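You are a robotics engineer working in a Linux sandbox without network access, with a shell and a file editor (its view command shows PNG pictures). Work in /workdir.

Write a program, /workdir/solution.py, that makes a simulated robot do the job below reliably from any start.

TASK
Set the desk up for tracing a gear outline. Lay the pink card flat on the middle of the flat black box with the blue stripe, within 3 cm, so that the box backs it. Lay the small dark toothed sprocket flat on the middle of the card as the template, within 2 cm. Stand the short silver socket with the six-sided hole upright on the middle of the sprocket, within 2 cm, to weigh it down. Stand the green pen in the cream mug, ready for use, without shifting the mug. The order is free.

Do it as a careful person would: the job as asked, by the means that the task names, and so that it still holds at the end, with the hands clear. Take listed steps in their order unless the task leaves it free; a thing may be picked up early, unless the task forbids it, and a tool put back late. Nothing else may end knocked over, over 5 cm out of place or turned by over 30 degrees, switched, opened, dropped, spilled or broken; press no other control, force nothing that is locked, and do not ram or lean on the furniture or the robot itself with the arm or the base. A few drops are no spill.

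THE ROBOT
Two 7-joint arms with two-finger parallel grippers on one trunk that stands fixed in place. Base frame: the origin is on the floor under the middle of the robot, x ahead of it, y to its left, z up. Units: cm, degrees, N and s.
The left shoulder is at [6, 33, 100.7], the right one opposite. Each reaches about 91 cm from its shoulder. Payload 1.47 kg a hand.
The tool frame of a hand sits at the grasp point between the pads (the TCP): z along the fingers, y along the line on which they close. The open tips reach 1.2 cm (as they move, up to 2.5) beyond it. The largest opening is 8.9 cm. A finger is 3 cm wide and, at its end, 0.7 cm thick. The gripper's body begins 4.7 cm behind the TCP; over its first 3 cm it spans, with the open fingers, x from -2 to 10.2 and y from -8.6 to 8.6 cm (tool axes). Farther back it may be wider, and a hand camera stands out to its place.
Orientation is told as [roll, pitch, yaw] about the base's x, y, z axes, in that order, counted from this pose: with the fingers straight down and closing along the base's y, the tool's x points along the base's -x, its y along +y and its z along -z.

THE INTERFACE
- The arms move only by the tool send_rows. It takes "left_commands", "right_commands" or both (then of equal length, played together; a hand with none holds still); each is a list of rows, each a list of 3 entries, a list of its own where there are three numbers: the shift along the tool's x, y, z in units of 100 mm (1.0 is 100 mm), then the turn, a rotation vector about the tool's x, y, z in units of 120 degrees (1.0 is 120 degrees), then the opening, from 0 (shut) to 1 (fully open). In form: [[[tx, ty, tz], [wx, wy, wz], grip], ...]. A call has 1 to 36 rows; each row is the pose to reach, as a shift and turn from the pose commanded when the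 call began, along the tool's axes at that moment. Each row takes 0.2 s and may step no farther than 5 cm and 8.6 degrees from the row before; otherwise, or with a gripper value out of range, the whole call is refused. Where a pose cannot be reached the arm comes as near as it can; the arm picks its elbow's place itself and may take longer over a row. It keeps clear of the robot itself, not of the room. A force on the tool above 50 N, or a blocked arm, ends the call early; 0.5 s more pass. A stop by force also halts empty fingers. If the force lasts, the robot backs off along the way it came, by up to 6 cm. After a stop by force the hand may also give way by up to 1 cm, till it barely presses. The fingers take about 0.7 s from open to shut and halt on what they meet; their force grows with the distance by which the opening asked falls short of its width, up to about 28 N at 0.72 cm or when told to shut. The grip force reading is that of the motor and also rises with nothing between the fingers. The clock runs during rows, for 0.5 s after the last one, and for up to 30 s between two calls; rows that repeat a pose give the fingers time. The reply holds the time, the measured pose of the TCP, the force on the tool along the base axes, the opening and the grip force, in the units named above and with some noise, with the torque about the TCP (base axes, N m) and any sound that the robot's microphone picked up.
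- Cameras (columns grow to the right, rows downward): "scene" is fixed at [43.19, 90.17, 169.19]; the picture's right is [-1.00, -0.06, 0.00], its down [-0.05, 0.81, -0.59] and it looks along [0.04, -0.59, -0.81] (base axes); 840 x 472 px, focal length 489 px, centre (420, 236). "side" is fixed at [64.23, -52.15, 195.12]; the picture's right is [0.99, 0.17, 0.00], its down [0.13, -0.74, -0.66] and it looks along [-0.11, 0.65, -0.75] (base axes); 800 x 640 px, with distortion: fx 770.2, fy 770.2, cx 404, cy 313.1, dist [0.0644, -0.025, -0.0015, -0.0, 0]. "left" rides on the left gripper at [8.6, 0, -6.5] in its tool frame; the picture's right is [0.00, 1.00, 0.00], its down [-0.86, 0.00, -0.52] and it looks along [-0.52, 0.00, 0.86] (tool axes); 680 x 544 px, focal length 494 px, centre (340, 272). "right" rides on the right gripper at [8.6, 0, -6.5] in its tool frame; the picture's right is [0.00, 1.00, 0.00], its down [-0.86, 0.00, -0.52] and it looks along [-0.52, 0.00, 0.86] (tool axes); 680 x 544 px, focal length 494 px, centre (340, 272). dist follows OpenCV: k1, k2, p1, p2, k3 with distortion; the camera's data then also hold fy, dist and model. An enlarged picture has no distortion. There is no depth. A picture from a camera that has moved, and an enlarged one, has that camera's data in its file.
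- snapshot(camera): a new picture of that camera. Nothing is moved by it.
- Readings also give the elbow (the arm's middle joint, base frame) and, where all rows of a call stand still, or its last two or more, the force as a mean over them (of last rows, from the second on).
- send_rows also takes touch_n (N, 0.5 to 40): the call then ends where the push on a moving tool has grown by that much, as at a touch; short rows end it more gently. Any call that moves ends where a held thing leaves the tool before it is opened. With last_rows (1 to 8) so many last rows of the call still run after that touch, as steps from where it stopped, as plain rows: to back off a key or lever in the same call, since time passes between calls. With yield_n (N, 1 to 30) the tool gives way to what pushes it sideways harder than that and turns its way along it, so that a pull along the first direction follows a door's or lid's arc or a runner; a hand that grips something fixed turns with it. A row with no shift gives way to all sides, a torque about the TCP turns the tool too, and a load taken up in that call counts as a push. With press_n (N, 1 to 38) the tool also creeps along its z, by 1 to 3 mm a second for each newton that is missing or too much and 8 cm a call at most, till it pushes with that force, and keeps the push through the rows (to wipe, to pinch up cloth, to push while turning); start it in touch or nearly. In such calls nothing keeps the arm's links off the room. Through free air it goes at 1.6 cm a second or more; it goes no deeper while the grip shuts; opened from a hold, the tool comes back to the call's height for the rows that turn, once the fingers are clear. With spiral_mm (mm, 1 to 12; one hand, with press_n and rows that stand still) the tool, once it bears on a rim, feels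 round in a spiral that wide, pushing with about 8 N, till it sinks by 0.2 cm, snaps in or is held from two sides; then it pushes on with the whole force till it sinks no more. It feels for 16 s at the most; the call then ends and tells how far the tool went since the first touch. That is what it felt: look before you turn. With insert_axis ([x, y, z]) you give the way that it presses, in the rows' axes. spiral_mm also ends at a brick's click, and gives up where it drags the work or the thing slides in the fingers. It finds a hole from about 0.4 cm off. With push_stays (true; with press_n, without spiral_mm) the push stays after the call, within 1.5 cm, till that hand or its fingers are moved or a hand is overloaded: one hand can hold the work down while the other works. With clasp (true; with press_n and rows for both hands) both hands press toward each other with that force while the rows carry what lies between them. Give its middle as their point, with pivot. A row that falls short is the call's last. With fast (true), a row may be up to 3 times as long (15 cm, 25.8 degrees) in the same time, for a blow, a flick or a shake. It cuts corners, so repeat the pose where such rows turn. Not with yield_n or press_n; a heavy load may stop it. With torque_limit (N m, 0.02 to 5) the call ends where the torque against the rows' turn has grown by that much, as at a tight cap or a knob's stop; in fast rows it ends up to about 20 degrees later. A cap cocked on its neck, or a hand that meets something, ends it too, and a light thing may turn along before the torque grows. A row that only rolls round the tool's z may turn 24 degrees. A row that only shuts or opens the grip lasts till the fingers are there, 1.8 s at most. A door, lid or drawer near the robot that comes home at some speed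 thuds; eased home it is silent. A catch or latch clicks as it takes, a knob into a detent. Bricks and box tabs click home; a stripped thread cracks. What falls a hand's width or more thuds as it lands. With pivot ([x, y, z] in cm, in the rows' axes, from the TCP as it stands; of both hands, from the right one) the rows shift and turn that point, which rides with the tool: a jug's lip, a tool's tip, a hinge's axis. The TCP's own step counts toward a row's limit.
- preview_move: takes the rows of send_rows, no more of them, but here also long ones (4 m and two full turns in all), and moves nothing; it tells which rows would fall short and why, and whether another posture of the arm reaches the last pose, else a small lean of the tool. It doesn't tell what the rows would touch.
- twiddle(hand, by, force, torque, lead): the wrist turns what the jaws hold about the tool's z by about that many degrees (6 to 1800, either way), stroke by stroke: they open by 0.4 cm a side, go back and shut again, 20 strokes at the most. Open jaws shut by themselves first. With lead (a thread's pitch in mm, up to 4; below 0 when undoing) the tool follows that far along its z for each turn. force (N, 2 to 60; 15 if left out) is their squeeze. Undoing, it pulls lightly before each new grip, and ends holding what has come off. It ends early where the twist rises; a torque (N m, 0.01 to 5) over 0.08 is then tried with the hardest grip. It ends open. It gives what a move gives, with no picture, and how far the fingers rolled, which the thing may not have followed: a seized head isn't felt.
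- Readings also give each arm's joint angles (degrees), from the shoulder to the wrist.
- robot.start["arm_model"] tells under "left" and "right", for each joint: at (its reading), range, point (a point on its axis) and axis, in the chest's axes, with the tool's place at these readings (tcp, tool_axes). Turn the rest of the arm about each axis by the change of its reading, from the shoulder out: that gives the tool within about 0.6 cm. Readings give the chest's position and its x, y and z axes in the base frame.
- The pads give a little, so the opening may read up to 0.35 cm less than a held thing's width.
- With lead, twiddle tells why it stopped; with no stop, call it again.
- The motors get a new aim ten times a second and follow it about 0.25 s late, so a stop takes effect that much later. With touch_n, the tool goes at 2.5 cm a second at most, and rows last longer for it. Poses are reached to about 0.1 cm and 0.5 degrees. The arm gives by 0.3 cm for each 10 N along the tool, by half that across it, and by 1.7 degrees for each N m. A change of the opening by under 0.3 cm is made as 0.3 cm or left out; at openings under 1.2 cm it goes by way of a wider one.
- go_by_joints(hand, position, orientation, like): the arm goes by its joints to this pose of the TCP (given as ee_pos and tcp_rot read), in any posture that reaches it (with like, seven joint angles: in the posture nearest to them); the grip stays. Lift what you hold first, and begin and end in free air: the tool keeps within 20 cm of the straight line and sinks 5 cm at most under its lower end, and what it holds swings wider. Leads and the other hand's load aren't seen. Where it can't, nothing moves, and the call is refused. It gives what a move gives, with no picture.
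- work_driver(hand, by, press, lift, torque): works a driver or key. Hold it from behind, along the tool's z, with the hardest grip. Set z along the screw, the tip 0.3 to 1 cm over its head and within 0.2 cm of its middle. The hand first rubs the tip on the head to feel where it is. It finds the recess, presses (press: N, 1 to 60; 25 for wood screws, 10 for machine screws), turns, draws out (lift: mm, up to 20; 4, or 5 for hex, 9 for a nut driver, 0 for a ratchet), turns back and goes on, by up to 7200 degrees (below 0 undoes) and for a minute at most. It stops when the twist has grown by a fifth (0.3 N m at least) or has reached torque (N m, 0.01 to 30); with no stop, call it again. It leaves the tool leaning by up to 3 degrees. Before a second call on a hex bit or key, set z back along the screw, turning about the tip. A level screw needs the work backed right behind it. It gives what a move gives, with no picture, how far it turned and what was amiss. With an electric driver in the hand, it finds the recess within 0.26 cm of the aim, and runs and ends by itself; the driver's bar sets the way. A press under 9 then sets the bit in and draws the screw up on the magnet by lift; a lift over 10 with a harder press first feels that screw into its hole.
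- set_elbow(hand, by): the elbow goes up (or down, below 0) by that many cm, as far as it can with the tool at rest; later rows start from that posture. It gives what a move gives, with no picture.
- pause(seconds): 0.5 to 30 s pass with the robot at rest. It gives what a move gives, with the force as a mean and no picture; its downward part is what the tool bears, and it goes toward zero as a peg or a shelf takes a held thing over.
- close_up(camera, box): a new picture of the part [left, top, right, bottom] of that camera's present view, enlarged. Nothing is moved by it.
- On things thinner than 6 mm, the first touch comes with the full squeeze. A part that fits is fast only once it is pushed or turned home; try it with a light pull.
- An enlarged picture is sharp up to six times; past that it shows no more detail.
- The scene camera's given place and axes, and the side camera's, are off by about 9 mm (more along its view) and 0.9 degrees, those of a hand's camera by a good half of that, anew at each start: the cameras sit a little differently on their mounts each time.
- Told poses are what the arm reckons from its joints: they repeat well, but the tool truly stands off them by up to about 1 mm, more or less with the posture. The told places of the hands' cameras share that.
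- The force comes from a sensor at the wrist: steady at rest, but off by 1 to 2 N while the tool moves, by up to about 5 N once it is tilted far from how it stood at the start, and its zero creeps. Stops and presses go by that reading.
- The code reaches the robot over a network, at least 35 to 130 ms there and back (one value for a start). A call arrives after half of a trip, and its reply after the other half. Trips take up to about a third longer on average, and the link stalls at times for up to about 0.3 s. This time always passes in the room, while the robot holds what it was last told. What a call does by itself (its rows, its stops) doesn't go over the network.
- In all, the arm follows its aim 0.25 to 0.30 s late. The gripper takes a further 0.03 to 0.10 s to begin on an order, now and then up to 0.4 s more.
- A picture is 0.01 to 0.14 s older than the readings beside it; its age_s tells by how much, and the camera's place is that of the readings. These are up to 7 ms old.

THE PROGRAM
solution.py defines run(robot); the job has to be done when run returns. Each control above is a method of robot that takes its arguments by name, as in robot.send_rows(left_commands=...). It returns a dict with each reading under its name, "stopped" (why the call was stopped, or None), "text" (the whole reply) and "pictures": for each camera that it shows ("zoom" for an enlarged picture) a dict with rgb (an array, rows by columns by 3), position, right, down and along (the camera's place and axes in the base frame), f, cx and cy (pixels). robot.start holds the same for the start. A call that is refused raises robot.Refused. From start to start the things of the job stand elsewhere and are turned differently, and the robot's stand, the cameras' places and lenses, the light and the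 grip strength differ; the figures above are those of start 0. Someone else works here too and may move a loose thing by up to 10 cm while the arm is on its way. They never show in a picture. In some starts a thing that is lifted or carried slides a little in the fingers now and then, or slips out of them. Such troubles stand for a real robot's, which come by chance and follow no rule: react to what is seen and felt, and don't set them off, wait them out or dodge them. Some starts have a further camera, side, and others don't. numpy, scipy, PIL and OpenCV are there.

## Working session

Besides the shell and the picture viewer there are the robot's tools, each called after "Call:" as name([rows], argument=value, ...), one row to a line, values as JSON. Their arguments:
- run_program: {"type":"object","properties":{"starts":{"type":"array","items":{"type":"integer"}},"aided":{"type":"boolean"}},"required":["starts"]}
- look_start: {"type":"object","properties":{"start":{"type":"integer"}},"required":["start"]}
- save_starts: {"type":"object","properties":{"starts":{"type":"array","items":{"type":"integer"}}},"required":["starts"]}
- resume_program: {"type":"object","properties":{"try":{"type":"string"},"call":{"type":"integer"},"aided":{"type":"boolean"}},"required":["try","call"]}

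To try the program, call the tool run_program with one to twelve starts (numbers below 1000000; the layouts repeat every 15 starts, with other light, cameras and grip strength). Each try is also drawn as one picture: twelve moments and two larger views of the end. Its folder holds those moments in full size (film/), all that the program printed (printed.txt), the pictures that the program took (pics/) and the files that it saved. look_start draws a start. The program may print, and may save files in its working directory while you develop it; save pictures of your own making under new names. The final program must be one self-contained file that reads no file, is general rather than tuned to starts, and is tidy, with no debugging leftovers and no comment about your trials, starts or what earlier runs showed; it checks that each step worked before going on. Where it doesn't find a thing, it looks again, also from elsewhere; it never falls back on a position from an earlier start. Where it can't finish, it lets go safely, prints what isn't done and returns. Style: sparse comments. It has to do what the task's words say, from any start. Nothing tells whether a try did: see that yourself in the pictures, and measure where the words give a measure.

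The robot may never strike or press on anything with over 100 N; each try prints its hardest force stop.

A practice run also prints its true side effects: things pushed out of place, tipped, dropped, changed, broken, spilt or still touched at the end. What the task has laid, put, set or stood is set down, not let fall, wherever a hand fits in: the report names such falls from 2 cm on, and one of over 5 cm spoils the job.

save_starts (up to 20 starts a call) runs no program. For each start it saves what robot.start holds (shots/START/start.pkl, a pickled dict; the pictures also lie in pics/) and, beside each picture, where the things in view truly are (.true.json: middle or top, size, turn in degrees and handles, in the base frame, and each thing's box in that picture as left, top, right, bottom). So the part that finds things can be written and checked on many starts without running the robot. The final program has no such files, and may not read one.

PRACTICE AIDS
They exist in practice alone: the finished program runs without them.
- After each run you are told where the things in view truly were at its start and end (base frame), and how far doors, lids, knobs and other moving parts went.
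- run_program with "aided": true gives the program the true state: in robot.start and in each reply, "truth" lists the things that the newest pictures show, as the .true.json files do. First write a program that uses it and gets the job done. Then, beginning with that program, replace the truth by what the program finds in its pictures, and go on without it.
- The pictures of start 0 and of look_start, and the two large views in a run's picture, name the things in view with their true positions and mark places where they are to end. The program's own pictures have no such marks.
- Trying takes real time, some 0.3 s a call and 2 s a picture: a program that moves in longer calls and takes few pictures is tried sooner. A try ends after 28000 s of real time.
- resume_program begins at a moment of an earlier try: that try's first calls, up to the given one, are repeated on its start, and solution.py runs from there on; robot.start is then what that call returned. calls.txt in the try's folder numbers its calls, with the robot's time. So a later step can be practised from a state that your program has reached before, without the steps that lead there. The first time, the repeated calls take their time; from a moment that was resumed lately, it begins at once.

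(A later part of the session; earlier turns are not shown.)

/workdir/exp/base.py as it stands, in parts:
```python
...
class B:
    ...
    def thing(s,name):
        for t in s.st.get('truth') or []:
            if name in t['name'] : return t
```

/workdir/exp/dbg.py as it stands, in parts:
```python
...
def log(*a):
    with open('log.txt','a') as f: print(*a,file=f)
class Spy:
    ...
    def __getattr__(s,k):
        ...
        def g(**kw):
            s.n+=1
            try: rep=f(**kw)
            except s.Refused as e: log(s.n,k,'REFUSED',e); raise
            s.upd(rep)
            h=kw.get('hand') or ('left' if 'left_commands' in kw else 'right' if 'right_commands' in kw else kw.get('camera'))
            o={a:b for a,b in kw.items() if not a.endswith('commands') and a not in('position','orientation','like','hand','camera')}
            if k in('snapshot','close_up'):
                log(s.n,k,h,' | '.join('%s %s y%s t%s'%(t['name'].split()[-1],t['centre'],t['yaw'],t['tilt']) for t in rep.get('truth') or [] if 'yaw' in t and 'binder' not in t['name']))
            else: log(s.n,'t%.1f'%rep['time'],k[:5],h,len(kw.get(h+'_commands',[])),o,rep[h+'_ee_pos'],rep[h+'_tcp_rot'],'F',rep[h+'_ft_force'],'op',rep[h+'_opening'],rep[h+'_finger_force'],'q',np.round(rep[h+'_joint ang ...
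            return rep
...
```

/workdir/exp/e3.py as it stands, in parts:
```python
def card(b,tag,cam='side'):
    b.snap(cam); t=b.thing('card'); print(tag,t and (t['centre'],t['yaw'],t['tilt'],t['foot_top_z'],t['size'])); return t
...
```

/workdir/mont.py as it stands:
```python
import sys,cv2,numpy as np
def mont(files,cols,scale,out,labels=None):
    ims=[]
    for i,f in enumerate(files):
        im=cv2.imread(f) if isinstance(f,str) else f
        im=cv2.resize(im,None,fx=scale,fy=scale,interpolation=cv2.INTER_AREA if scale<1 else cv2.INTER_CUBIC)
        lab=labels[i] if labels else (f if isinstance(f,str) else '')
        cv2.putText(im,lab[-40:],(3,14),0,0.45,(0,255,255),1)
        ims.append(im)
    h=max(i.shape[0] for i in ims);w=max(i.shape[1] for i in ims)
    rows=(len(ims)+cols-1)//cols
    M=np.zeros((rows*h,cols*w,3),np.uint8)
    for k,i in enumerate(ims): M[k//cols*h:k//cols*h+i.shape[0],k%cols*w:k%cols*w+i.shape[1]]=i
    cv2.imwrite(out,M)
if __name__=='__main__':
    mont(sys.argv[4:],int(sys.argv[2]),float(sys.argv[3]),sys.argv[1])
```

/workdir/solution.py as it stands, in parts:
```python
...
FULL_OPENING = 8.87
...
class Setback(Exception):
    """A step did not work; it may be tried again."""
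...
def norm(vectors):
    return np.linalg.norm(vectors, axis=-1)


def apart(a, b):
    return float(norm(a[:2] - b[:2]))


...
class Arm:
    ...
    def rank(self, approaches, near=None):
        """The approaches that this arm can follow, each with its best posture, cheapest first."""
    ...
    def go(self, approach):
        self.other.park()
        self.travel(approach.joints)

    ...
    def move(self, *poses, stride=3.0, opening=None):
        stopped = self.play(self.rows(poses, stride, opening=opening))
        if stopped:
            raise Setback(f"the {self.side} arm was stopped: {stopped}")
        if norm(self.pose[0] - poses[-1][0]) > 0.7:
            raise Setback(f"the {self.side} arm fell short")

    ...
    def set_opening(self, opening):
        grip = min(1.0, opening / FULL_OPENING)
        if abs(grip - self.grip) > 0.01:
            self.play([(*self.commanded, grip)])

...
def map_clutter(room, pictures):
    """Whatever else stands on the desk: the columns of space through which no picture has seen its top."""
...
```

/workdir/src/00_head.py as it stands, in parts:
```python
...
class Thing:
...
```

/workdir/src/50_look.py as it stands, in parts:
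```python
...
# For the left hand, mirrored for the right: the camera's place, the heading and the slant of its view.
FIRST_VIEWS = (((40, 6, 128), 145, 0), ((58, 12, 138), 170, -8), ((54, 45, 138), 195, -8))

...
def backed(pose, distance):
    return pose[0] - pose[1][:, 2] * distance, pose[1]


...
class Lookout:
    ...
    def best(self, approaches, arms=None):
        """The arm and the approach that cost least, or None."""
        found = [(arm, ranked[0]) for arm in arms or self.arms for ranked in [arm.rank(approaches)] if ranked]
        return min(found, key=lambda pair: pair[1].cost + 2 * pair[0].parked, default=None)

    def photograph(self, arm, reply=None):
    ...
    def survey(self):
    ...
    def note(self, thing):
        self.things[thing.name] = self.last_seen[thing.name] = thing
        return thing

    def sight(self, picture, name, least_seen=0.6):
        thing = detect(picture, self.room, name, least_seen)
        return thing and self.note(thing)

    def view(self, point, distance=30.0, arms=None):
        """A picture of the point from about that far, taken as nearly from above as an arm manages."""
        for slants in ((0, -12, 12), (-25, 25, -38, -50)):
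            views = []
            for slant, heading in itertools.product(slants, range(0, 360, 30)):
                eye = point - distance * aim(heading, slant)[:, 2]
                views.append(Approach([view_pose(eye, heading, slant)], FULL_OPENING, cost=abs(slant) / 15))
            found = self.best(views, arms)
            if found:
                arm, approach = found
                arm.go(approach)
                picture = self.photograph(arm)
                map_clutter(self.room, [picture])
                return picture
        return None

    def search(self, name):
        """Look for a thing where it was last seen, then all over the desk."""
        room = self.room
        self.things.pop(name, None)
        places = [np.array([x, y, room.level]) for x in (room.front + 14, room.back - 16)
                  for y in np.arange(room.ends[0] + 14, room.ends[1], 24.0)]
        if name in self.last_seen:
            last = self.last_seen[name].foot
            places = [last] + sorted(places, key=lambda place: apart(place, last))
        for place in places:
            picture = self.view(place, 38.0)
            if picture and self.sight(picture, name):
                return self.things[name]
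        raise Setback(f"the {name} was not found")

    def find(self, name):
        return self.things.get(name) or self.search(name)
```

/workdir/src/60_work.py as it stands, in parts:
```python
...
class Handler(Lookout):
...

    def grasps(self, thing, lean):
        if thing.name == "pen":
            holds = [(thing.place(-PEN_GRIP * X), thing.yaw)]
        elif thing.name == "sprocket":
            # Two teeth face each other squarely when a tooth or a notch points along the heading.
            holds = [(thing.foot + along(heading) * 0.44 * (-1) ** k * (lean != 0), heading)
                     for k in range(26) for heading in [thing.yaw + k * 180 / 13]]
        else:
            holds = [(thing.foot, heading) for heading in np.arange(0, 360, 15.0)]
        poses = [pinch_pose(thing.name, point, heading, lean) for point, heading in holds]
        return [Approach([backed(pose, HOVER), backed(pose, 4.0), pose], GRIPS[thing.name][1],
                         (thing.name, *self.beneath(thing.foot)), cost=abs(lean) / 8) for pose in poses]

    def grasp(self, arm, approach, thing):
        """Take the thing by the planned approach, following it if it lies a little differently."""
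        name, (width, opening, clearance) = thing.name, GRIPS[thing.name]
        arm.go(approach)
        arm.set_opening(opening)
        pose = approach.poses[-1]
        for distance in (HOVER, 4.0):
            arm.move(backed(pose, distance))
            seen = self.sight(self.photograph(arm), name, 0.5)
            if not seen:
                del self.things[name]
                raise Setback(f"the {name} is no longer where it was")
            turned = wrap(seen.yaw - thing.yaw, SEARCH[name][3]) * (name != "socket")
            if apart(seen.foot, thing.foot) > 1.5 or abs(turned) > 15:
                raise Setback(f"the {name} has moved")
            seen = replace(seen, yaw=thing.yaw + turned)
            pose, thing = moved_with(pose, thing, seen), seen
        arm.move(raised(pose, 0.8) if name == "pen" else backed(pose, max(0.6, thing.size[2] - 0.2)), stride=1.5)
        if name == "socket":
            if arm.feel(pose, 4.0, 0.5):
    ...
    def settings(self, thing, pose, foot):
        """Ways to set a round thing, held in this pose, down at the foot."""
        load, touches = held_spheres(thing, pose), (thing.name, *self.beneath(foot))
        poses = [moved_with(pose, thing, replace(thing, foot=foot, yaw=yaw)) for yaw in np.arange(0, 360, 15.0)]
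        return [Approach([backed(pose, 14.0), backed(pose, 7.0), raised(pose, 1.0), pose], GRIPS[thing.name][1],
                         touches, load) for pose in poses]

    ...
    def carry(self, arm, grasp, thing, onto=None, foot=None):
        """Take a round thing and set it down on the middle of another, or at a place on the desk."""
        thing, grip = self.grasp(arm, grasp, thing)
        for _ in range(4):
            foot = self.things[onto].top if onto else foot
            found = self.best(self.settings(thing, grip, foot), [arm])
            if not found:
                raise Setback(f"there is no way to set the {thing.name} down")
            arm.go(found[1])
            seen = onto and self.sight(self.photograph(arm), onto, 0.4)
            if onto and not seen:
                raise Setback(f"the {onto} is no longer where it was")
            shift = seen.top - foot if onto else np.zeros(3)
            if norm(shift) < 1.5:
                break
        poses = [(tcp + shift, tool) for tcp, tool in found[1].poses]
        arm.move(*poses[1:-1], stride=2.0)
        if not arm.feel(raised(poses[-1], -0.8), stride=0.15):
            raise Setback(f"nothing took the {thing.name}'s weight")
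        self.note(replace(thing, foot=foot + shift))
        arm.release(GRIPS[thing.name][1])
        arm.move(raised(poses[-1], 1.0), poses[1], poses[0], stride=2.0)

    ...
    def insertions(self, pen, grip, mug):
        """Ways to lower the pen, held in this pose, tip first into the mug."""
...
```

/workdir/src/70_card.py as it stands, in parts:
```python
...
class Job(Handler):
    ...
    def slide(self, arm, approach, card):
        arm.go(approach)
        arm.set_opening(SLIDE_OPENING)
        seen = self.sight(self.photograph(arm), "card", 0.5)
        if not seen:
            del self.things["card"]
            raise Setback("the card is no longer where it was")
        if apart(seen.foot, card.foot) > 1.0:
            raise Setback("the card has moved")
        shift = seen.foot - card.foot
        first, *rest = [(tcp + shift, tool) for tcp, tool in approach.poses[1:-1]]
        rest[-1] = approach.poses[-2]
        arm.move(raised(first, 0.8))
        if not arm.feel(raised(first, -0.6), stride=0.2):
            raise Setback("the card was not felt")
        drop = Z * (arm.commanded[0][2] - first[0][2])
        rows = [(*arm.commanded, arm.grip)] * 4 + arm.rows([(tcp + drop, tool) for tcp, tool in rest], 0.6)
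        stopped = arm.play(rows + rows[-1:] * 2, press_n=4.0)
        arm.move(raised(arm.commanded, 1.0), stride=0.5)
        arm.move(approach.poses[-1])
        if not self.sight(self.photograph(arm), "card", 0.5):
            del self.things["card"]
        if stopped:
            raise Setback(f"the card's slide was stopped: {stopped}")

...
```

Call:
run_program(starts=[0,9], aided=true)

```text
start 0: the program ran to its end; ended at 62 s after 37 calls; force stops 0; side effects: none; picture: runs/009_start0/film.png
truly, at the start (base frame, cm): index card middle [44.9, 35.1, 82.1], turned -86.0 degrees; drive belt box middle [67.9, 38.4, 84.0], turned 1.0 degrees; thirteen-tooth sprocket middle [66.8, 3.9, 82.3], turned -155.0 degrees; socket middle [83.3, 29.1, 83.8], turned 174.0 degrees; pen middle [39.1, -1.5, 82.5], turned 55.0 degrees; mug middle [41.1, 62.9, 86.7], turned -86.0 degrees
truly, at the end (base frame, cm): index card middle [44.9, 35.1, 82.1], turned -86.0 degrees; drive belt box middle [67.9, 38.4, 84.0], turned 1.0 degrees; thirteen-tooth sprocket middle [66.8, 3.9, 82.3], turned -155.0 degrees; socket middle [83.3, 29.1, 83.8], turned 174.0 degrees; pen middle [39.1, -1.5, 82.5], turned 55.0 degrees; mug middle [41.1, 62.9, 86.7], turned -86.0 degrees; ring binder middle [75.0, 60.0, 97.9], turned -90.0 degrees
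truly, parts that move: key cabinet door turns from 0 (shut) to 105 (open) degrees: 0 at the start, 0 to 0 on the way, 0 at the end; radio tuning knob turns from 0 (shut) to 270 (open) degrees: 0 at the start, 0 to 0 on the way, 0 at the end; radio volume knob turns from 0 (shut) to 270 (open) degrees: 0 at the start, 0 to 0 on the way, 0 at the end; kettle switch turns from 0 (shut) to 14 (open) degrees: 0 at the start, 0 to 0 on the way, 0 at the end
ENDED BY Setback('the pen is out of reach')

start 9: the program ran to its end; ended at 53 s after 29 calls; force stops 0; side effects: none; picture: runs/009_start9/film.png
truly, at the start (base frame, cm): index card middle [33.9, 32.2, 82.1], turned -86.0 degrees; drive belt box middle [69.1, 2.2, 84.0], turned 60.0 degrees; thirteen-tooth sprocket middle [82.6, -18.5, 82.3], turned -48.0 degrees; socket middle [76.2, 36.3, 83.8], turned -26.0 degrees; pen middle [42.6, -3.4, 82.5], turned 50.0 degrees; mug middle [59.2, 33.1, 86.7], turned -97.0 degrees
truly, at the end (base frame, cm): index card middle [33.9, 32.2, 82.1], turned -86.0 degrees; drive belt box middle [69.1, 2.2, 84.0], turned 60.0 degrees; thirteen-tooth sprocket middle [82.6, -18.5, 82.3], turned -48.0 degrees; socket middle [76.2, 36.3, 83.8], turned -26.0 degrees; pen middle [42.4, 3.7, 82.5], turned 51.0 degrees; mug middle [59.2, 33.1, 86.7], turned -97.0 degrees; torch middle [48.0, -41.0, 84.2], turned -90.0 degrees
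truly, parts that move: key cabinet door turns from 0 (shut) to 105 (open) degrees: 0 at the start, 0 to 0 on the way, 0 at the end; heater fan turns from 0 (shut) to 360 (open) degrees: 0 at the start, 0 to 0 on the way, 0 at the end
ENDED BY Setback('the fingers did not close on the pen')
```

```bash
cd /workdir && cut -c1-260 runs/009_start9/log.txt | grep -v '^ ' | tail -42; grep -n "Thing" runs/009_start0/log.txt | head -2 | cut -c1-900; ls runs/009_start9/pics | grep png
```

```text
5 t9.6 go_by right 0 {} [55.54, -12.48, 127.48] [-0.2, 39.0, -170.2] F [-0.2, -0.2, -0.1] op 8.89 0.2 q [26, -11, 0, 95, -12, 59, 19] 
6 snapshot right card [33.9, 32.2, 82.1] y-86.0 t0 | box [69.1, 2.2, 84.0] y60.0 t0 | sprocket [82.6, -18.5, 82.3] y-48.0 t0 | socket [76.2, 36.3, 83.8] y-26.0 t0 | pen [42.6, -3.4, 82.5] y50.0 t0 | mug [59.2, 33.1, 86.7] y-97.0 t0
7 t11.0 go_by right 0 {} [51.44, -44.41, 127.57] [0.0, 39.0, 165.2] F [0.0, -0.2, 0.4] op 8.89 0.0 q [13, -26, -18, 106, -15, 61, 11] 
8 snapshot right card [33.9, 32.2, 82.1] y-86.0 t0 | box [69.1, 2.2, 84.0] y60.0 t0 | sprocket [82.6, -18.5, 82.3] y-48.0 t0 | socket [76.2, 36.3, 83.8] y-26.0 t0 | pen [42.6, -3.4, 82.5] y50.0 t0 | mug [59.2, 33.1, 86.7] y-97.0 t0 | torch [48.0, -41.0, 84.2] 
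9 t12.8 go_by right 0 {} [27.41, -45.37, 128.42] [0.0, 15.4, 150.3] F [-0.1, 0.0, -0.2] op 8.89 0.1 q [-30, -40, 0, 100, 0, 104, 0] 
10 t14.4 go_by left 0 {} [36.72, 8.26, 117.99] [-0.1, 31.0, 145.1] F [-0.4, -0.4, 0.0] op 8.89 0.1 q [-9, -47, 29, 125, 32, 68, -22] 
11 snapshot left card [33.9, 32.2, 82.1] y-86.0 t0 | box [69.1, 2.2, 84.0] y60.0 t0 | sprocket [82.6, -18.5, 82.3] y-48.0 t0 | socket [76.2, 36.3, 83.8] y-26.0 t0 | pen [42.6, -3.4, 82.5] y50.0 t0 | mug [59.2, 33.1, 86.7] y-97.0 t0
12 t16.8 go_by left 0 {} [55.33, 12.5, 127.6] [0.1, 38.9, 170.1] F [-0.3, -0.3, 0.0] op 8.89 0.1 q [-6, -13, 27, 95, -2, 59, 13] 
13 snapshot left card [33.9, 32.2, 82.1] y-86.0 t0 | box [69.1, 2.2, 84.0] y60.0 t0 | sprocket [82.6, -18.5, 82.3] y-48.0 t0 | socket [76.2, 36.3, 83.8] y-26.0 t0 | pen [42.6, -3.4, 82.5] y50.0 t0 | mug [59.2, 33.1, 86.7] y-97.0 t0
14 t19.0 go_by left 0 {} [51.58, 44.22, 127.53] [-0.1, 38.9, -165.1] F [-0.1, -0.2, -0.3] op 8.89 0.0 q [-14, -24, 0, 106, -1, 59, 2] 
15 snapshot left card [33.9, 32.2, 82.1] y-86.0 t0 | box [69.1, 2.2, 84.0] y60.0 t0 | sprocket [82.6, -18.5, 82.3] y-48.0 t0 | socket [76.2, 36.3, 83.8] y-26.0 t0 | pen [42.6, -3.4, 82.5] y50.0 t0 | mug [59.2, 33.1, 86.7] y-97.0 t0
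>> _feel_desk
16 t28.4 go_by left 0 {} [44.16, 14.87, 91.08] [0.1, 0.0, 150.0] F [0.3, -0.2, 0.2] op 8.89 0.1 q [6, -5, 19, 132, 2, 53, -6] 
17 t29.4 send_ left 2 {} [44.24, 14.85, 86.64] [0.0, 0.2, 150.0] F [0.0, -0.2, 0.3] op 3.6 0.1 q [6, -1, 19, 136, 0, 45, -5] 
18 t32.0 send_ left 20 {'touch_n': 2.5} [44.17, 14.87, 84.46] [0.0, 0.1, 150.0] F [-0.1, 0.2, 0.6] op 3.6 0.1 q [6, 2, 19, 137, -1, 41, -4] STOP stopped in row 10 (left hand): the force on the tool changed by as much as was asked; the commanded pose now lies o
19 t34.0 send_ left 3 {} [44.07, 15.11, 91.11] [0.0, 0.0, 150.0] F [0.3, -0.2, 0.0] op 3.6 0.1 q [6, -6, 18, 133, 2, 53, -7] 
<< _feel_desk 0.3s 81.96
<< survey 13.8s 
{'box': Thing(name='box', foot=array([69.17,  2.32, 81.96]), yaw=149.79166666666666, score=0.990422248840332), 'mug': Thing(name='mug', foot=array([59.51, 35.01, 81.96]), yaw=260.0, score=0.9732840061187744), 'card': Thing(name='card', foot=array([33.86, 32.24
>> stand_pen
>> plan_pen Thing(name='pen', foot=array([42.64, -3.35, 81.96]), yaw=49.5, score=0.9988278746604919) Thing(name='mug', foot=array([59.51, 35.01, 81.96]), yaw=260.0, score=0.9732840061187744)
<< plan_pen 1.1s ('left', 'cost 2.1 z[ 0.  0. -1.] q[18, 13, 35, 107, -8, 63, -75]')
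>> grasp Thing(name='pen', foot=array([42.64, -3.35, 81.96]), yaw=49.5, score=0.9988278746604919)
20 t42.6 go_by left 0 {} [39.65, -6.86, 94.65] [0.1, -0.1, 49.3] F [-0.1, 0.0, 0.0] op 3.6 0.1 q [20, 13, 33, 107, -8, 63, -75] 
21 t43.4 send_ left 1 {} [39.65, -6.83, 94.62] [0.1, -0.1, 49.5] F [0.0, 0.0, -0.1] op 3.6 0.1 q [20, 13, 33, 107, -8, 63, -75] 
22 snapshot left card [33.9, 32.2, 82.1] y-86.0 t0 | box [69.1, 2.2, 84.0] y60.0 t0 | sprocket [82.6, -18.5, 82.3] y-48.0 t0 | socket [76.2, 36.3, 83.8] y-26.0 t0 | pen [42.6, -3.4, 82.5] y50.0 t0 | mug [59.2, 33.1, 86.7] y-97.0 t0 | torch [48.0, -41.0, 84.2] 
>> sight pen
<< sight 0.1s Thing(name='pen', foot=array([42.67, -3.04, 81.96]), yaw=50.0, score=0.998073935508728)
23 t44.8 send_ left 3 {} [39.71, -6.56, 88.57] [0.1, 0.0, 50.0] F [-0.1, -0.1, -0.2] op 3.6 0.1 q [20, 17, 32, 112, -11, 54, -73] 
24 snapshot left card [33.9, 32.2, 82.1] y-86.0 t0 | box [69.1, 2.2, 84.0] y60.0 t0 | sprocket [82.6, -18.5, 82.3] y-48.0 t0 | socket [76.2, 36.3, 83.8] y-26.0 t0 | pen [42.5, 1.9, 82.5] y51.0 t0 | mug [59.2, 33.1, 86.7] y-97.0 t0 | torch [48.0, -41.0, 84.2] y
>> sight pen
<< sight 0.1s Thing(name='pen', foot=array([42.61, -1.69, 81.96]), yaw=51.0, score=0.9362772107124329)
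25 t46.2 send_ left 3 {} [39.71, -5.26, 85.44] [0.0, 0.1, 50.8] F [-0.2, -0.2, -0.3] op 3.6 0.1 q [20, 18, 31, 117, -12, 48, -72] 
26 t48.2 send_ left 8 {'touch_n': 2.5} [39.75, -5.3, 84.45] [0.0, 0.1, 50.8] F [0.1, -0.2, 0.2] op 3.6 0.0 q [20, 19, 30, 117, -13, 47, -72] STOP stopped in row 7 (left hand): the force on the tool changed by as much as was asked; the commanded pose now lies o
27 t49.0 send_ left 1 {} [39.68, -5.17, 84.65] [0.0, 0.0, 51.3] F [-0.2, 0.0, -0.1] op 3.6 0.0 q [20, 18, 30, 117, -12, 47, -71] 
28 t52.0 send_ left 12 {} [39.68, -5.18, 84.65] [0.0, 0.1, 51.3] F [-0.2, 0.1, 0.0] op 0.0 23.0 q [20, 18, 30, 117, -12, 47, -71] 
29 t53.2 send_ left 1 {} [39.68, -5.18, 84.65] [0.0, 0.1, 51.3] F [-0.1, 0.1, 0.1] op 3.6 0.1 q [20, 18, 30, 117, -12, 47, -71] 
!! grasp the fingers did not close on the pen
!! stand_pen the fingers did not close on the pen
Traceback (most recent call last):
<run_path>.Setback: the fingers did not close on the pen

23:{'box': Thing(name='box', foot=array([67.99, 38.52, 81.94]), yaw=91.66666666666666, score=0.9423065185546875), 'card': Thing(name='card', foot=array([44.95, 35.18, 81.94]), yaw=94.0, score=0.9432204365730286), 'pen': Thing(name='pen', foot=array([38.94, -1.47, 81.94]), yaw=55.5, score=1.0), 'sprocket': Thing(name='sprocket', foot=array([66.84,  3.94, 81.94]), yaw=11.538461538461537, score=1.0), 'socket': Thing(name='socket', foot=array([83.25, 29.13, 81.94]), yaw=0.0, score=1.0)} 34.89999999999993 94.59999999999971 (-92.0, 77.0)
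58:<< sight 0.2s Thing(name='mug', foot=array([40.89, 64.88, 81.94]), yaw=270.0, score=0.6799965315394931)
000_left.png
000_right.png
000_scene.png
000_side.png
005_right.png
007_right.png
009_right.png
013_left.png
015_left.png
017_left.png
027_left.png
029_left.png
```

View /workdir/runs/009_start9/film.png

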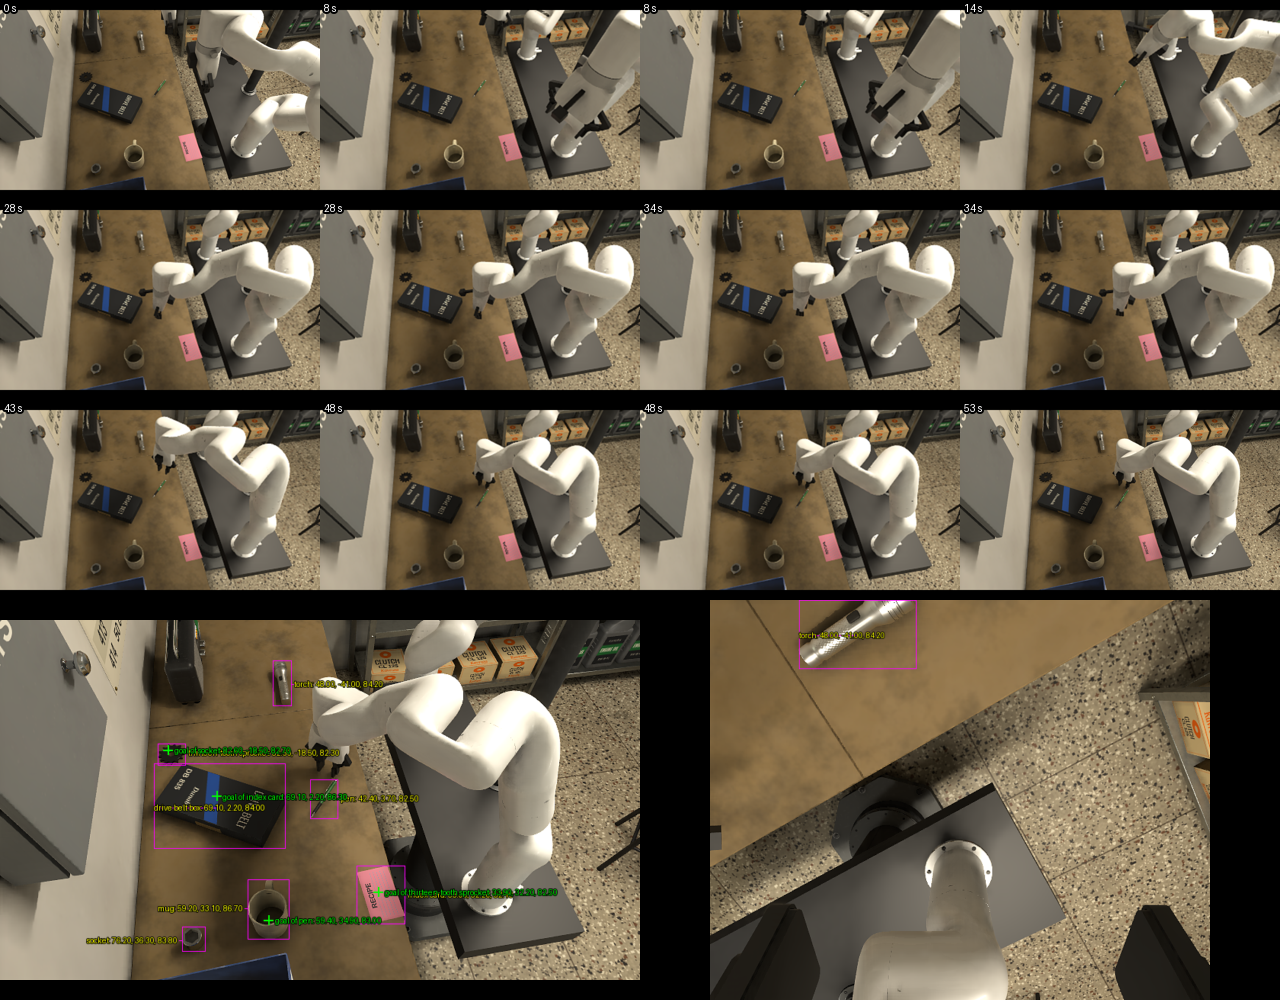

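```bash
cd /workdir && python3 mont.py v/a.png 4 0.55 $(ls runs/009_start0/pics/*left.png runs/009_start0/pics/*right.png); grep -v snapshot runs/009_start0/log.txt | cut -c1-200 | tail -32
```

```text
28 t51.5 go_by right 0 {} [45.45, -3.99, 109.88] [0.1, 31.0, 149.9] F [-0.1, -0.1, -0.4] op 8.87 0.0 q [10, -6, 37, 107, -28, 73, 85] 
>> sight mug
<< sight 0.1s None
30 t53.6 go_by right 0 {} [45.41, 15.99, 109.91] [0.5, 31.0, -149.7] F [0.0, -0.3, 0.0] op 8.87 0.1 q [17, 11, 42, 96, -28, 51, 39] 
>> sight mug
<< sight 0.1s None
32 t55.3 go_by right 0 {} [44.02, 33.62, 108.5] [0.3, 42.9, -119.7] F [0.0, 0.0, 0.2] op 8.87 0.0 q [31, 37, 43, 74, -40, 37, 21] 
>> sight mug
<< sight 0.1s None
34 t57.9 go_by right 0 {} [59.42, -18.8, 122.2] [17.4, 25.9, -161.8] F [0.2, -0.4, 0.0] op 8.87 0.1 q [1, -2, 21, 87, -20, 71, 10] 
35 t59.4 go_by right 0 {} [27.27, -45.26, 128.54] [-0.1, 15.5, 150.2] F [-0.3, -0.2, -0.1] op 8.87 0.1 q [-30, -40, 0, 100, 0, 105, 0] 
36 t62.1 go_by left 0 {} [46.93, 62.55, 109.9] [0.1, 31.0, -120.0] F [0.2, -0.9, -0.4] op 3.59 0.1 q [-29, -15, -2, 122, -21, 48, 40] 
>> sight mug
<< sight 0.2s Thing(name='mug', foot=array([40.89, 64.88, 81.94]), yaw=270.0, score=0.6799965315394931)
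<< search 2.5s Thing(name='mug', foot=array([40.89, 64.88, 81.94]), yaw=270.0, score=0.6799965315394931)
>> plan_pen Thing(name='pen', foot=array([38.94, -1.47, 81.94]), yaw=55.5, score=1.0) Thing(name='mug', foot=array([40.89, 64.88, 81.94]), yaw=270.0, score=0.6799965315394931)
<< plan_pen 0.3s None
!! stand_pen the pen is out of reach
Traceback (most recent call last):
  File "solution.py", line 1454, in run
    try: f(Spy(robot))
         ~^^^^^^^^^^^^
  File "solution.py", line 1461, in run
    job.stand_pen()
    ~~~~~~~~~~~~~^^
  File "solution.py", line 1441, in g
    try: r=f(self,*a,**k)
           ~^^^^^^^^^^^^^
  File "solution.py", line 1248, in stand_pen
    raise Setback("the pen is out of reach")
<run_path>.Setback: the pen is out of reach
```

View /workdir/v/a.png

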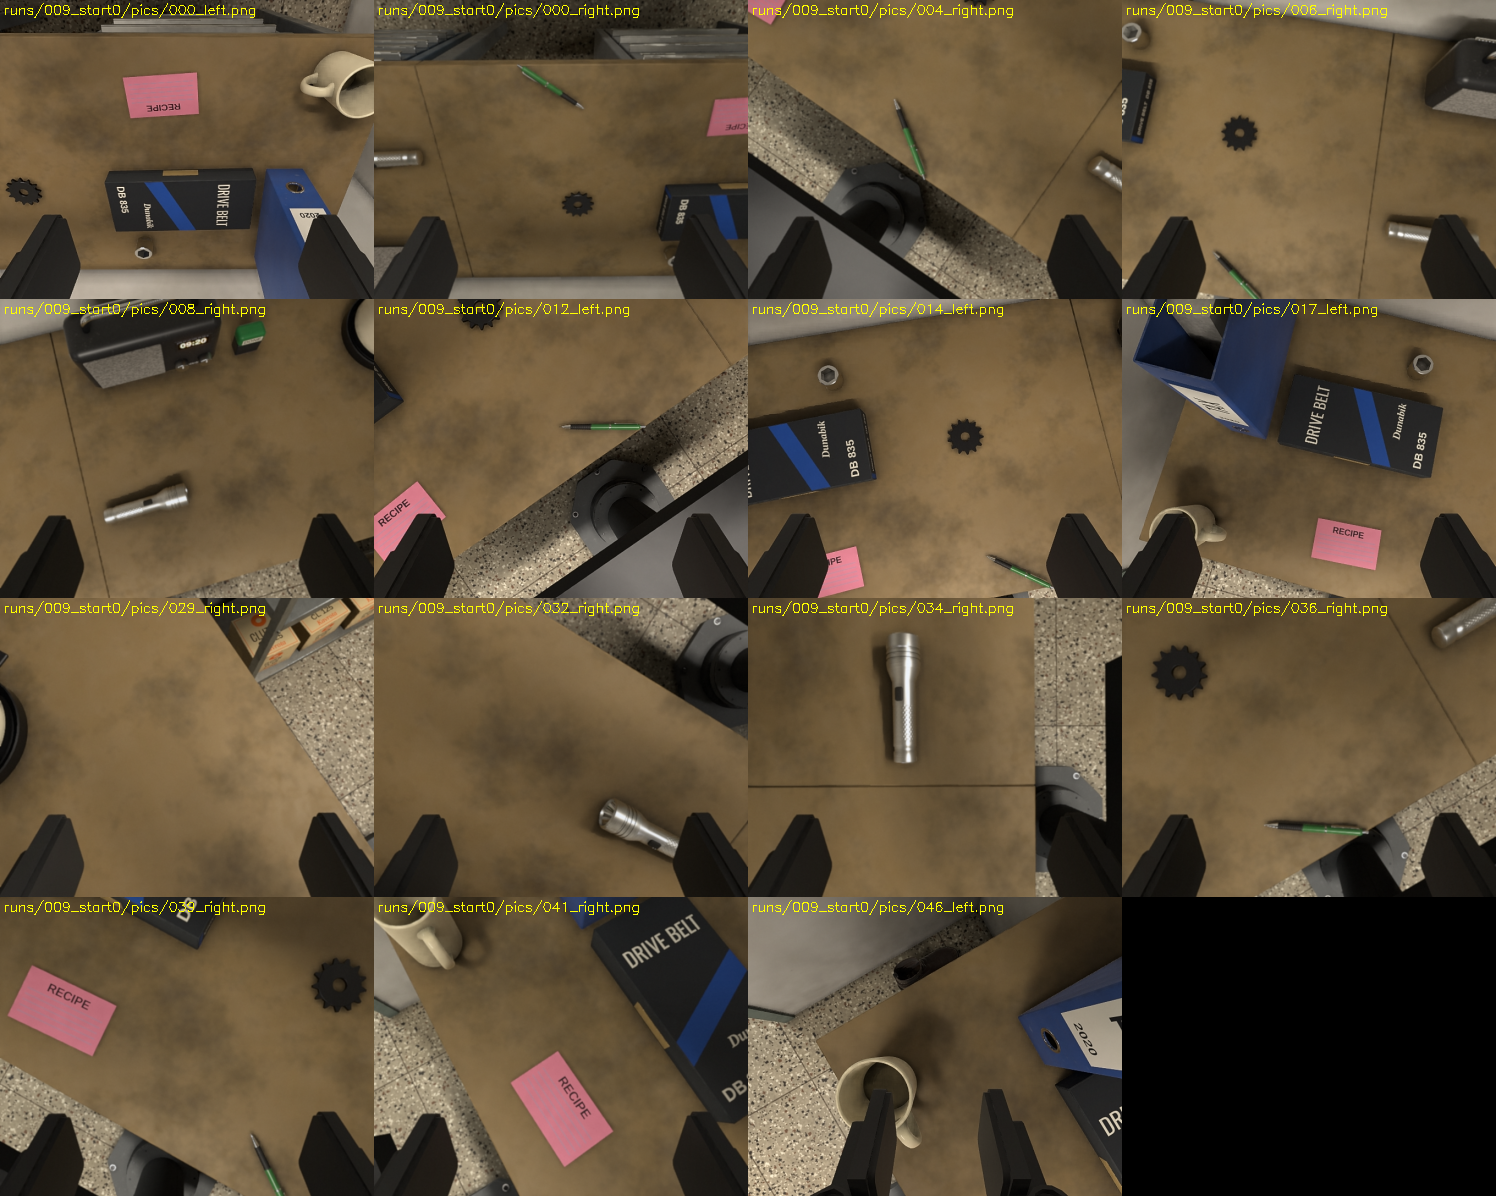

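```bash
cd /workdir && python3 - <<'E'
def sub(f,a,b):
    s=open(f).read(); assert s.count(a)==1,(f,a,s.count(a)); open(f,'w').write(s.replace(a,b))
f='src/50_look.py'
sub(f,"((54, 45, 138), 195, -8))","((56, 42, 138), 195, -8), ((41, 52, 130), 200, 0))")
sub(f,'''    def view(self, point, distance=30.0, arms=None):
        """A picture of the point from about that far, taken as nearly from above as an arm manages."""
''','''    def watch(self, arm, name, least_seen=0.5):
        """The thing as the hand's camera shows it once it lies still; None, and forgotten, if it is not in view."""
        before = self.things.get(name)
        for _ in range(5):
            seen = self.sight(self.photograph(arm), name, least_seen)
            if not seen and not before or seen and before and apart(seen.foot, before.foot) < 0.5:
                break
            before = seen
            self.robot.pause(seconds=0.6)
        if not seen:
            self.things.pop(name, None)
        return seen

    def view(self, point, distance=30.0):
        """A picture of the point from about that far, taken as nearly from above as an arm manages."""
        busy = [arm for arm in self.arms if arm.held]
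        load = busy[0].load if busy else None
''')
sub(f,"FULL_OPENING, cost=abs(slant) / 15))\n            found = self.best(views, arms)","FULL_OPENING, (), load, abs(slant) / 15))\n            found = self.best(views, busy)")
sub(f,'''                picture = self.photograph(arm)
                map_clutter(self.room, [picture])
                return picture
''','''                if not busy:
                    arm.set_opening(FULL_OPENING)
                return self.photograph(arm)
''')
sub(f,'''        if name in self.last_seen:
            last = self.last_seen[name].foot
            places = [last] + sorted(places, key=lambda place: apart(place, last))
        for place in places:
            picture = self.view(place, 38.0)
            if picture and self.sight(picture, name):
                return self.things[name]
''','''        last = self.last_seen[name].foot if name in self.last_seen else np.array([room.front + 25, 15, room.level])
        for place in [last] + sorted(places, key=lambda place: apart(place, last)):
            picture = self.view(place, 36.0)
            if picture and self.sight(picture, name):
                map_clutter(room, [picture])
                return self.things[name]
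''')
f='src/60_work.py'
sub(f,'''            seen = self.sight(self.photograph(arm), name, 0.5)
            if not seen:
                del self.things[name]
''','''            seen = self.watch(arm, name)
            if not seen:
''')
sub(f,'''        for _ in range(4):
            foot = self.things[onto].top if onto else foot
            found = self.best(self.settings(thing, grip, foot), [arm])
            if not found:
                raise Setback(f"there is no way to set the {thing.name} down")
            arm.go(found[1])
            seen = onto and self.sight(self.photograph(arm), onto, 0.4)
            if onto and not seen:
                raise Setback(f"the {onto} is no longer where it was")
            shift = seen.top - foot if onto else np.zeros(3)
            if norm(shift) < 1.5:
                break
        poses = [(tcp + shift, tool) for tcp, tool in found[1].poses]
''','''        if onto:
            poses = self.bring(arm, onto, lambda below: self.settings(thing, grip, below.top))
            foot = self.things[onto].top
        else:
            poses = self.reach(arm, self.settings(thing, grip, foot))
''')
sub(f,"foot=foot + shift))","foot=foot))")
sub(f,'''    def grasps(self''','''    def reach(self, arm, approaches):
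        """Go to the beginning of the best of the approaches; returns its poses."""
        for approach in arm.rank(approaches):
            arm.go(approach)
            return approach.poses
        raise Setback(f"the {arm.side} arm has no way to set its load down")

    def bring(self, arm, name, approaches_to):
        """Bring the load before the named thing; returns the poses that lead on to it as it now stands."""
        for _ in range(4):
            target = self.find(name)
            poses = self.reach(arm, approaches_to(target))
            seen = self.watch(arm, name, 0.4)
            if seen and apart(seen.foot, target.foot) < 1.5:
                return [(tcp + seen.foot - target.foot, tool) for tcp, tool in poses]
        raise Setback(f"the {name} could not be kept in view")

    def grasps(self''')
sub(f,'''        for _ in range(4):
            mug = self.things["mug"]
            found = self.best(self.insertions(pen, grip, mug), [arm])
            if not found:
                raise Setback("there is no way to bring the pen to the mug")
            arm.go(found[1])
            seen = self.sight(self.photograph(arm), "mug", 0.4)
            if not seen:
                raise Setback("the mug is no longer where it was")
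            shift = seen.foot - mug.foot
            if norm(shift) < 1.5:
                break
        _, above, half_way, inside = [(tcp + shift, tool) for tcp, tool in found[1].poses]
''','''        _, above, _, inside = self.bring(arm, "mug", lambda mug: self.insertions(pen, grip, mug))
''')
f='src/70_card.py'
sub(f,'''        seen = self.sight(self.photograph(arm), "card", 0.5)
        if not seen:
            del self.things["card"]
''','''        seen = self.watch(arm, "card")
        if not seen:
''')
sub(f,'''        if not self.sight(self.photograph(arm), "card", 0.5):
            del self.things["card"]
''','''        self.note(replace(seen, foot=card.foot + rest[-1][0] - approach.poses[1][0]))
        self.watch(arm, "card")
''')
E
cat > exp/r1.py <<'E'
def again(job,f,*a):
    for _ in range(4):
        try: return f(*a)
        except Setback as e:
            print('setback',e)
            for arm in job.arms:
                if arm.held: raise
                if not arm.parked: arm.move(backed(arm.pose,6))
@guarded
def run(robot):
    job=Job(robot)
    job.survey(); log(job.things, job.room.front, job.room.back, job.room.ends)
    again(job,job.stand_pen)
    job.view(job.things['mug'].top,22)
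    for _ in range(5):
        if again(job,job.lay_card): break
E
cat src/*.py exp/dbg.py exp/r1.py > solution.py
```

```text
(no output)
```

Call:
run_program(starts=[0,9], aided=true)

```text
start 0: the program ran to its end; ended at 69 s after 39 calls; force stops 0; side effects: pen is still touched; picture: runs/010_start0/film.png
truly, at the start (base frame, cm): index card middle [44.9, 35.1, 82.1], turned -86.0 degrees; drive belt box middle [67.9, 38.4, 84.0], turned 1.0 degrees; thirteen-tooth sprocket middle [66.8, 3.9, 82.3], turned -155.0 degrees; socket middle [83.3, 29.1, 83.8], turned 174.0 degrees; pen middle [39.1, -1.5, 82.5], turned 55.0 degrees; mug middle [41.1, 62.9, 86.7], turned -86.0 degrees
truly, at the end (base frame, cm): index card middle [44.9, 35.1, 82.1], turned -86.0 degrees; drive belt box middle [67.9, 38.4, 84.0], turned 1.0 degrees; thirteen-tooth sprocket middle [66.8, 3.9, 82.3], turned -155.0 degrees; socket middle [83.3, 29.1, 83.8], turned 174.0 degrees; pen middle [34.5, 70.9, 102.8], turned -125.0 degrees; mug middle [41.1, 62.9, 86.7], turned -86.0 degrees; ring binder middle [75.0, 60.0, 97.9], turned -90.0 degrees
truly, parts that move: key cabinet door turns from 0 (shut) to 105 (open) degrees: 0 at the start, 0 to 0 on the way, 0 at the end; desk chest top drawer slides from 0 (shut) to 416 (open) mm: 0 at the start, 0 to 0 on the way, 0 at the end; desk chest second drawer slides from 0 (shut) to 416 (open) mm: 0 at the start, 0 to 0 on the way, 0 at the end
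ENDED BY TypeError("unsupported operand type(s) for +: 'NoneType' and 'str'")

start 9: the program ran to its end; ended at 68 s after 39 calls; force stops 0; side effects: pen is still touched; picture: runs/010_start9/film.png
truly, at the start (base frame, cm): index card middle [33.9, 32.2, 82.1], turned -86.0 degrees; drive belt box middle [69.1, 2.2, 84.0], turned 60.0 degrees; thirteen-tooth sprocket middle [82.6, -18.5, 82.3], turned -48.0 degrees; socket middle [76.2, 36.3, 83.8], turned -26.0 degrees; pen middle [42.6, -3.4, 82.5], turned 50.0 degrees; mug middle [59.2, 33.1, 86.7], turned -97.0 degrees
truly, at the end (base frame, cm): index card middle [33.9, 32.2, 82.1], turned -86.0 degrees; drive belt box middle [69.1, 2.2, 84.0], turned 60.0 degrees; thirteen-tooth sprocket middle [82.6, -18.5, 82.3], turned -48.0 degrees; socket middle [76.2, 36.3, 83.8], turned -26.0 degrees; pen middle [59.4, 43.9, 102.9], turned -170.0 degrees; mug middle [59.2, 33.1, 86.7], turned -97.0 degrees; ring binder middle [70.0, 55.0, 97.9], turned -90.0 degrees; heater fan middle [83.6, 73.0, 128.0], turned to 0.0 degrees (shut 0.0, open 360.0)
truly, parts that move: key cabinet door turns from 0 (shut) to 105 (open) degrees: 0 at the start, 0 to 0 on the way, 0 at the end; heater fan turns from 0 (shut) to 360 (open) degrees: 0 at the start, 0 to 0 on the way, 0 at the end
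ENDED BY TypeError("unsupported operand type(s) for +: 'NoneType' and 'str'")
```

```bash
cd /workdir && sed -i "s/elif_placeholder//; s/            else: log(s.n,'t%.1f'/            elif k=='pause': log(s.n,'pause',kw)\n            else: log(s.n,'t%.1f'/" exp/dbg.py && cat > lg.sh <<'E'
#!/bin/bash
# lg.sh run from-pattern
sed -n "/$2/,\$p" runs/$1/log.txt | sed -e 's/STOP stopped in \(row [0-9]*\).*force on the tool changed.*/TOUCH \1/' -e 's/Thing(name=//g; s/foot=array//g; s/\([0-9]\.[0-9][0-9]\)[0-9]\{3,\}/\1/g; s/ {} / /' | grep -v '^>> sight' | cut -c1-${3:-200}
E
chmod +x lg.sh; ./lg.sh 010_start9 stand_pen | grep -v snapshot | head -50; ./lg.sh 010_start0 stand_pen | grep -v snapshot | head -30;  python3 mont.py v/a.png 4 0.55 $(ls runs/010_start0/pics/*left.png | tail -4) $(ls runs/010_start9/pics/*left.png | tail -4)
```

```text
>> stand_pen
>> plan_pen 'pen', ([42.63, -3.35, 81.94]), yaw=49.5, score=0.99) 'mug', ([59.46, 34.94, 81.94]), yaw=260.0, score=0.98)
<< plan_pen 0.8s ('left', 'cost 2.1 z[ 0.  0. -1.] q[17, 13, 36, 107, -9, 63, -75]')
>> grasp 'pen', ([42.63, -3.35, 81.94]), yaw=49.5, score=0.99)
24 t47.8 go_by left 0 [39.73, -6.87, 94.63] [0.0, -0.1, 49.4] F [0.0, -0.2, 0.1] op 3.6 0.1 q [19, 13, 34, 107, -8, 63, -75] 
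25 t48.6 send_ left 1 [39.72, -6.87, 94.63] [-0.1, -0.1, 49.6] F [0.2, 0.0, 0.2] op 3.6 0.0 q [19, 13, 34, 107, -8, 62, -75] 
<< sight 0.1s 'pen', ([42.77, -2.99, 81.94]), yaw=50.0, score=0.99)
27 t50.0 send_ left 3 [39.86, -6.57, 88.65] [0.1, 0.0, 50.1] F [0.1, -0.2, -0.2] op 3.6 0.0 q [20, 17, 32, 112, -11, 54, -73] 
<< sight 0.1s 'pen', ([42.9 , -2.87, 81.94]), yaw=49.5, score=0.99)
29 t51.3 send_ left 3 [39.97, -6.32, 85.4] [0.0, -0.1, 49.6] F [0.0, -0.2, 0.0] op 3.6 0.0 q [20, 20, 31, 114, -14, 49, -72] 
30 t53.3 send_ left 8 {'touch_n': 2.5} [39.95, -6.36, 84.47] [0.0, 0.0, 49.6] F [0.2, -0.3, 0.5] op 3.6 0.1 q [20, 21, 31, 115, -14, 48, -71] TOUCH row 7
31 t54.1 send_ left 1 [39.95, -6.36, 84.67] [0.0, -0.1, 49.6] F [0.0, -0.2, 0.2] op 3.6 0.1 q [20, 21, 31, 115, -14, 48, -71] 
32 t57.3 send_ left 12 [39.95, -6.36, 84.67] [0.0, -0.1, 49.6] F [0.0, -0.4, 0.1] op 1.19 27.7 q [20, 21, 31, 115, -14, 48, -71] 
33 t58.2 send_ left 2 [39.93, -6.36, 85.63] [0.0, 0.0, 49.6] F [0.5, -0.1, -0.3] op 1.19 28.2 q [20, 20, 32, 114, -13, 50, -72] 
34 t59.4 send_ left 3 [39.88, -6.34, 91.64] [0.0, 0.0, 49.6] F [0.0, 0.0, -0.7] op 1.19 28.1 q [18, 14, 33, 110, -9, 58, -75] 
<< grasp 0.3s 
35 t62.5 go_by left 0 [53.69, 20.75, 92.6] [-41.5, -11.4, 158.4] F [0.2, 0.3, -0.3] op 1.19 28.1 q [20, 18, 13, 106, -43, 81, 24] 
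36 t65.2 go_by left 0 [57.38, 44.75, 108.58] [-85.6, 87.3, -172.4] F [0.7, 0.7, -0.5] op 1.19 27.9 q [24, 22, -10, 102, -76, 103, 122] 
37 t66.9 go_by left 0 [59.49, 41.74, 106.83] [-34.7, 90.0, -124.5] F [0.5, 0.7, -0.6] op 1.19 28.0 q [26, 26, -9, 99, -76, 102, 126] 
<< sight 0.1s None
Traceback (most recent call last):
  File "solution.py", line 1463, in run
    try: f(Spy(robot))
         ~^^^^^^^^^^^^
  File "solution.py", line 1478, in run
    again(job,job.stand_pen)
    ~~~~~^^^^^^^^^^^^^^^^^^^
  File "solution.py", line 1468, in again
    try: return f(*a)
                ~^^^^
  File "solution.py", line 1450, in g
    try: r=f(self,*a,**k)
           ~^^^^^^^^^^^^^
  File "solution.py", line 1273, in stand_pen
    _, above, _, inside = self.bring(arm, "mug", lambda mug: self.insertions(pen, grip, mug))
                          ~~~~~~~~~~^^^^^^^^^^^^^^^^^^^^^^^^^^^^^^^^^^^^^^^^^^^^^^^^^^^^^^^^^
  File "solution.py", line 1141, in bring
    seen = self.watch(arm, name, 0.4)
  File "solution.py", line 1057, in watch
    self.robot.pause(seconds=0.6)
    ~~~~~~~~~~~~~~~~^^^^^^^^^^^^^
  File "solution.py", line 1443, in g
    else: log(s.n,'t%.1f'%rep['time'],k[:5],h,len(kw.get(h+'_commands',[])),o,rep[h+'_ee_pos'],rep[h+'_tcp_rot'],'F',rep[h+'_ft_force'],'op',rep[h+'_opening'],rep[h+'_finger_force'],'q',np.round(rep[h
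                                                         ~^~~~~~~~~~~~
TypeError: unsupported operand type(s) for +: 'NoneType' and 'str'

>> stand_pen
>> plan_pen 'pen', ([38.94, -1.35, 81.92]), yaw=55.0, score=0.99) 'mug', ([40.86, 64.7 , 81.92]), yaw=270.0, score=0.84)
<< plan_pen 1.1s ('left', 'cost 1.9 z[ 0.  0. -1.] q[17, 5, 36, 115, -4, 60, -71]')
>> grasp 'pen', ([38.94, -1.35, 81.92]), yaw=55.0, score=0.99)
23 t48.3 go_by left 0 [36.26, -5.15, 94.65] [-0.1, -0.1, 54.8] F [0.5, 0.1, -0.5] op 3.59 0.0 q [19, 5, 33, 115, -4, 60, -71] 
24 t49.1 send_ left 1 [36.31, -5.09, 94.64] [-0.1, -0.1, 55.0] F [0.2, -0.2, -0.3] op 3.59 0.1 q [19, 5, 33, 115, -3, 60, -71] 
<< sight 0.1s 'pen', ([39.09, -1.05, 81.92]), yaw=55.0, score=0.99)
26 t50.6 send_ left 3 [36.44, -4.85, 88.7] [-0.1, -0.1, 55.0] F [0.0, -0.1, -0.4] op 3.59 0.0 q [20, 10, 32, 121, -7, 51, -69] 
<< sight 0.1s 'pen', ([39.15, -0.91, 81.92]), yaw=55.0, score=1.0)
28 t51.9 send_ left 3 [36.5, -4.69, 85.44] [-0.1, -0.1, 55.0] F [-0.2, -0.3, -0.6] op 3.59 0.1 q [20, 13, 32, 123, -10, 46, -67] 
29 t53.9 send_ left 8 {'touch_n': 2.5} [36.53, -4.69, 84.43] [-0.1, -0.1, 55.0] F [-0.1, -0.1, 0.1] op 3.59 0.2 q [21, 14, 31, 123, -11, 45, -66] TOUCH row 7
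30 t54.8 send_ left 1 [36.52, -4.67, 84.64] [-0.1, -0.1, 55.0] F [-0.1, -0.3, -0.3] op 3.59 0.0 q [21, 14, 31, 123, -10, 45, -66] 
31 t58.4 send_ left 12 [36.47, -4.69, 84.65] [-0.1, 0.0, 55.1] F [-0.2, -0.2, -0.6] op 1.16 17.6 q [21, 14, 31, 123, -10, 45, -66] 
32 t59.4 send_ left 2 [36.5, -4.68, 85.65] [-0.1, 0.0, 55.0] F [-0.3, -0.2, -0.8] op 1.16 17.7 q [20, 13, 32, 123, -9, 47, -67] 
33 t60.5 send_ left 3 [36.54, -4.6, 91.6] [0.0, 0.0, 55.1] F [0.2, -0.2, -0.7] op 1.16 17.5 q [19, 7, 33, 119, -4, 56, -71] 
<< grasp 0.3s 
34 go_by_joints REFUSED it found no way there; nothing moved
35 t64.5 go_by left 0 [49.43, 32.11, 89.91] [-36.4, -20.2, 168.3] F [0.2, -0.6, -0.7] op 1.16 17.4 q [13, 14, 6, 116, -36, 78, 17] 
36 t67.0 go_by left 0 [40.3, 65.12, 103.67] [-86.4, 61.1, -140.4] F [0.2, -0.5, -0.7] op 1.16 18.2 q [7, 20, -21, 112, -68, 102, 104] 
37 t68.2 go_by left 0 [36.0, 69.41, 106.85] [-150.4, 90.0, 164.7] F [0.5, -0.2, -0.9] op 1.16 17.5 q [4, 20, -27, 110, -68, 103, 129] 
<< sight 0.0s None
Traceback (most recent call last):
  File "solution.py", line 1463, in run
    try: f(Spy(robot))
         ~^^^^^^^^^^^^
  File "solution.py", line 1478, in run
    again(job,job.stand_pen)
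    ~~~~~^^^^^^^^^^^^^^^^^^^
  File "solution.py", line 1468, in again
    try: return f(*a)
```

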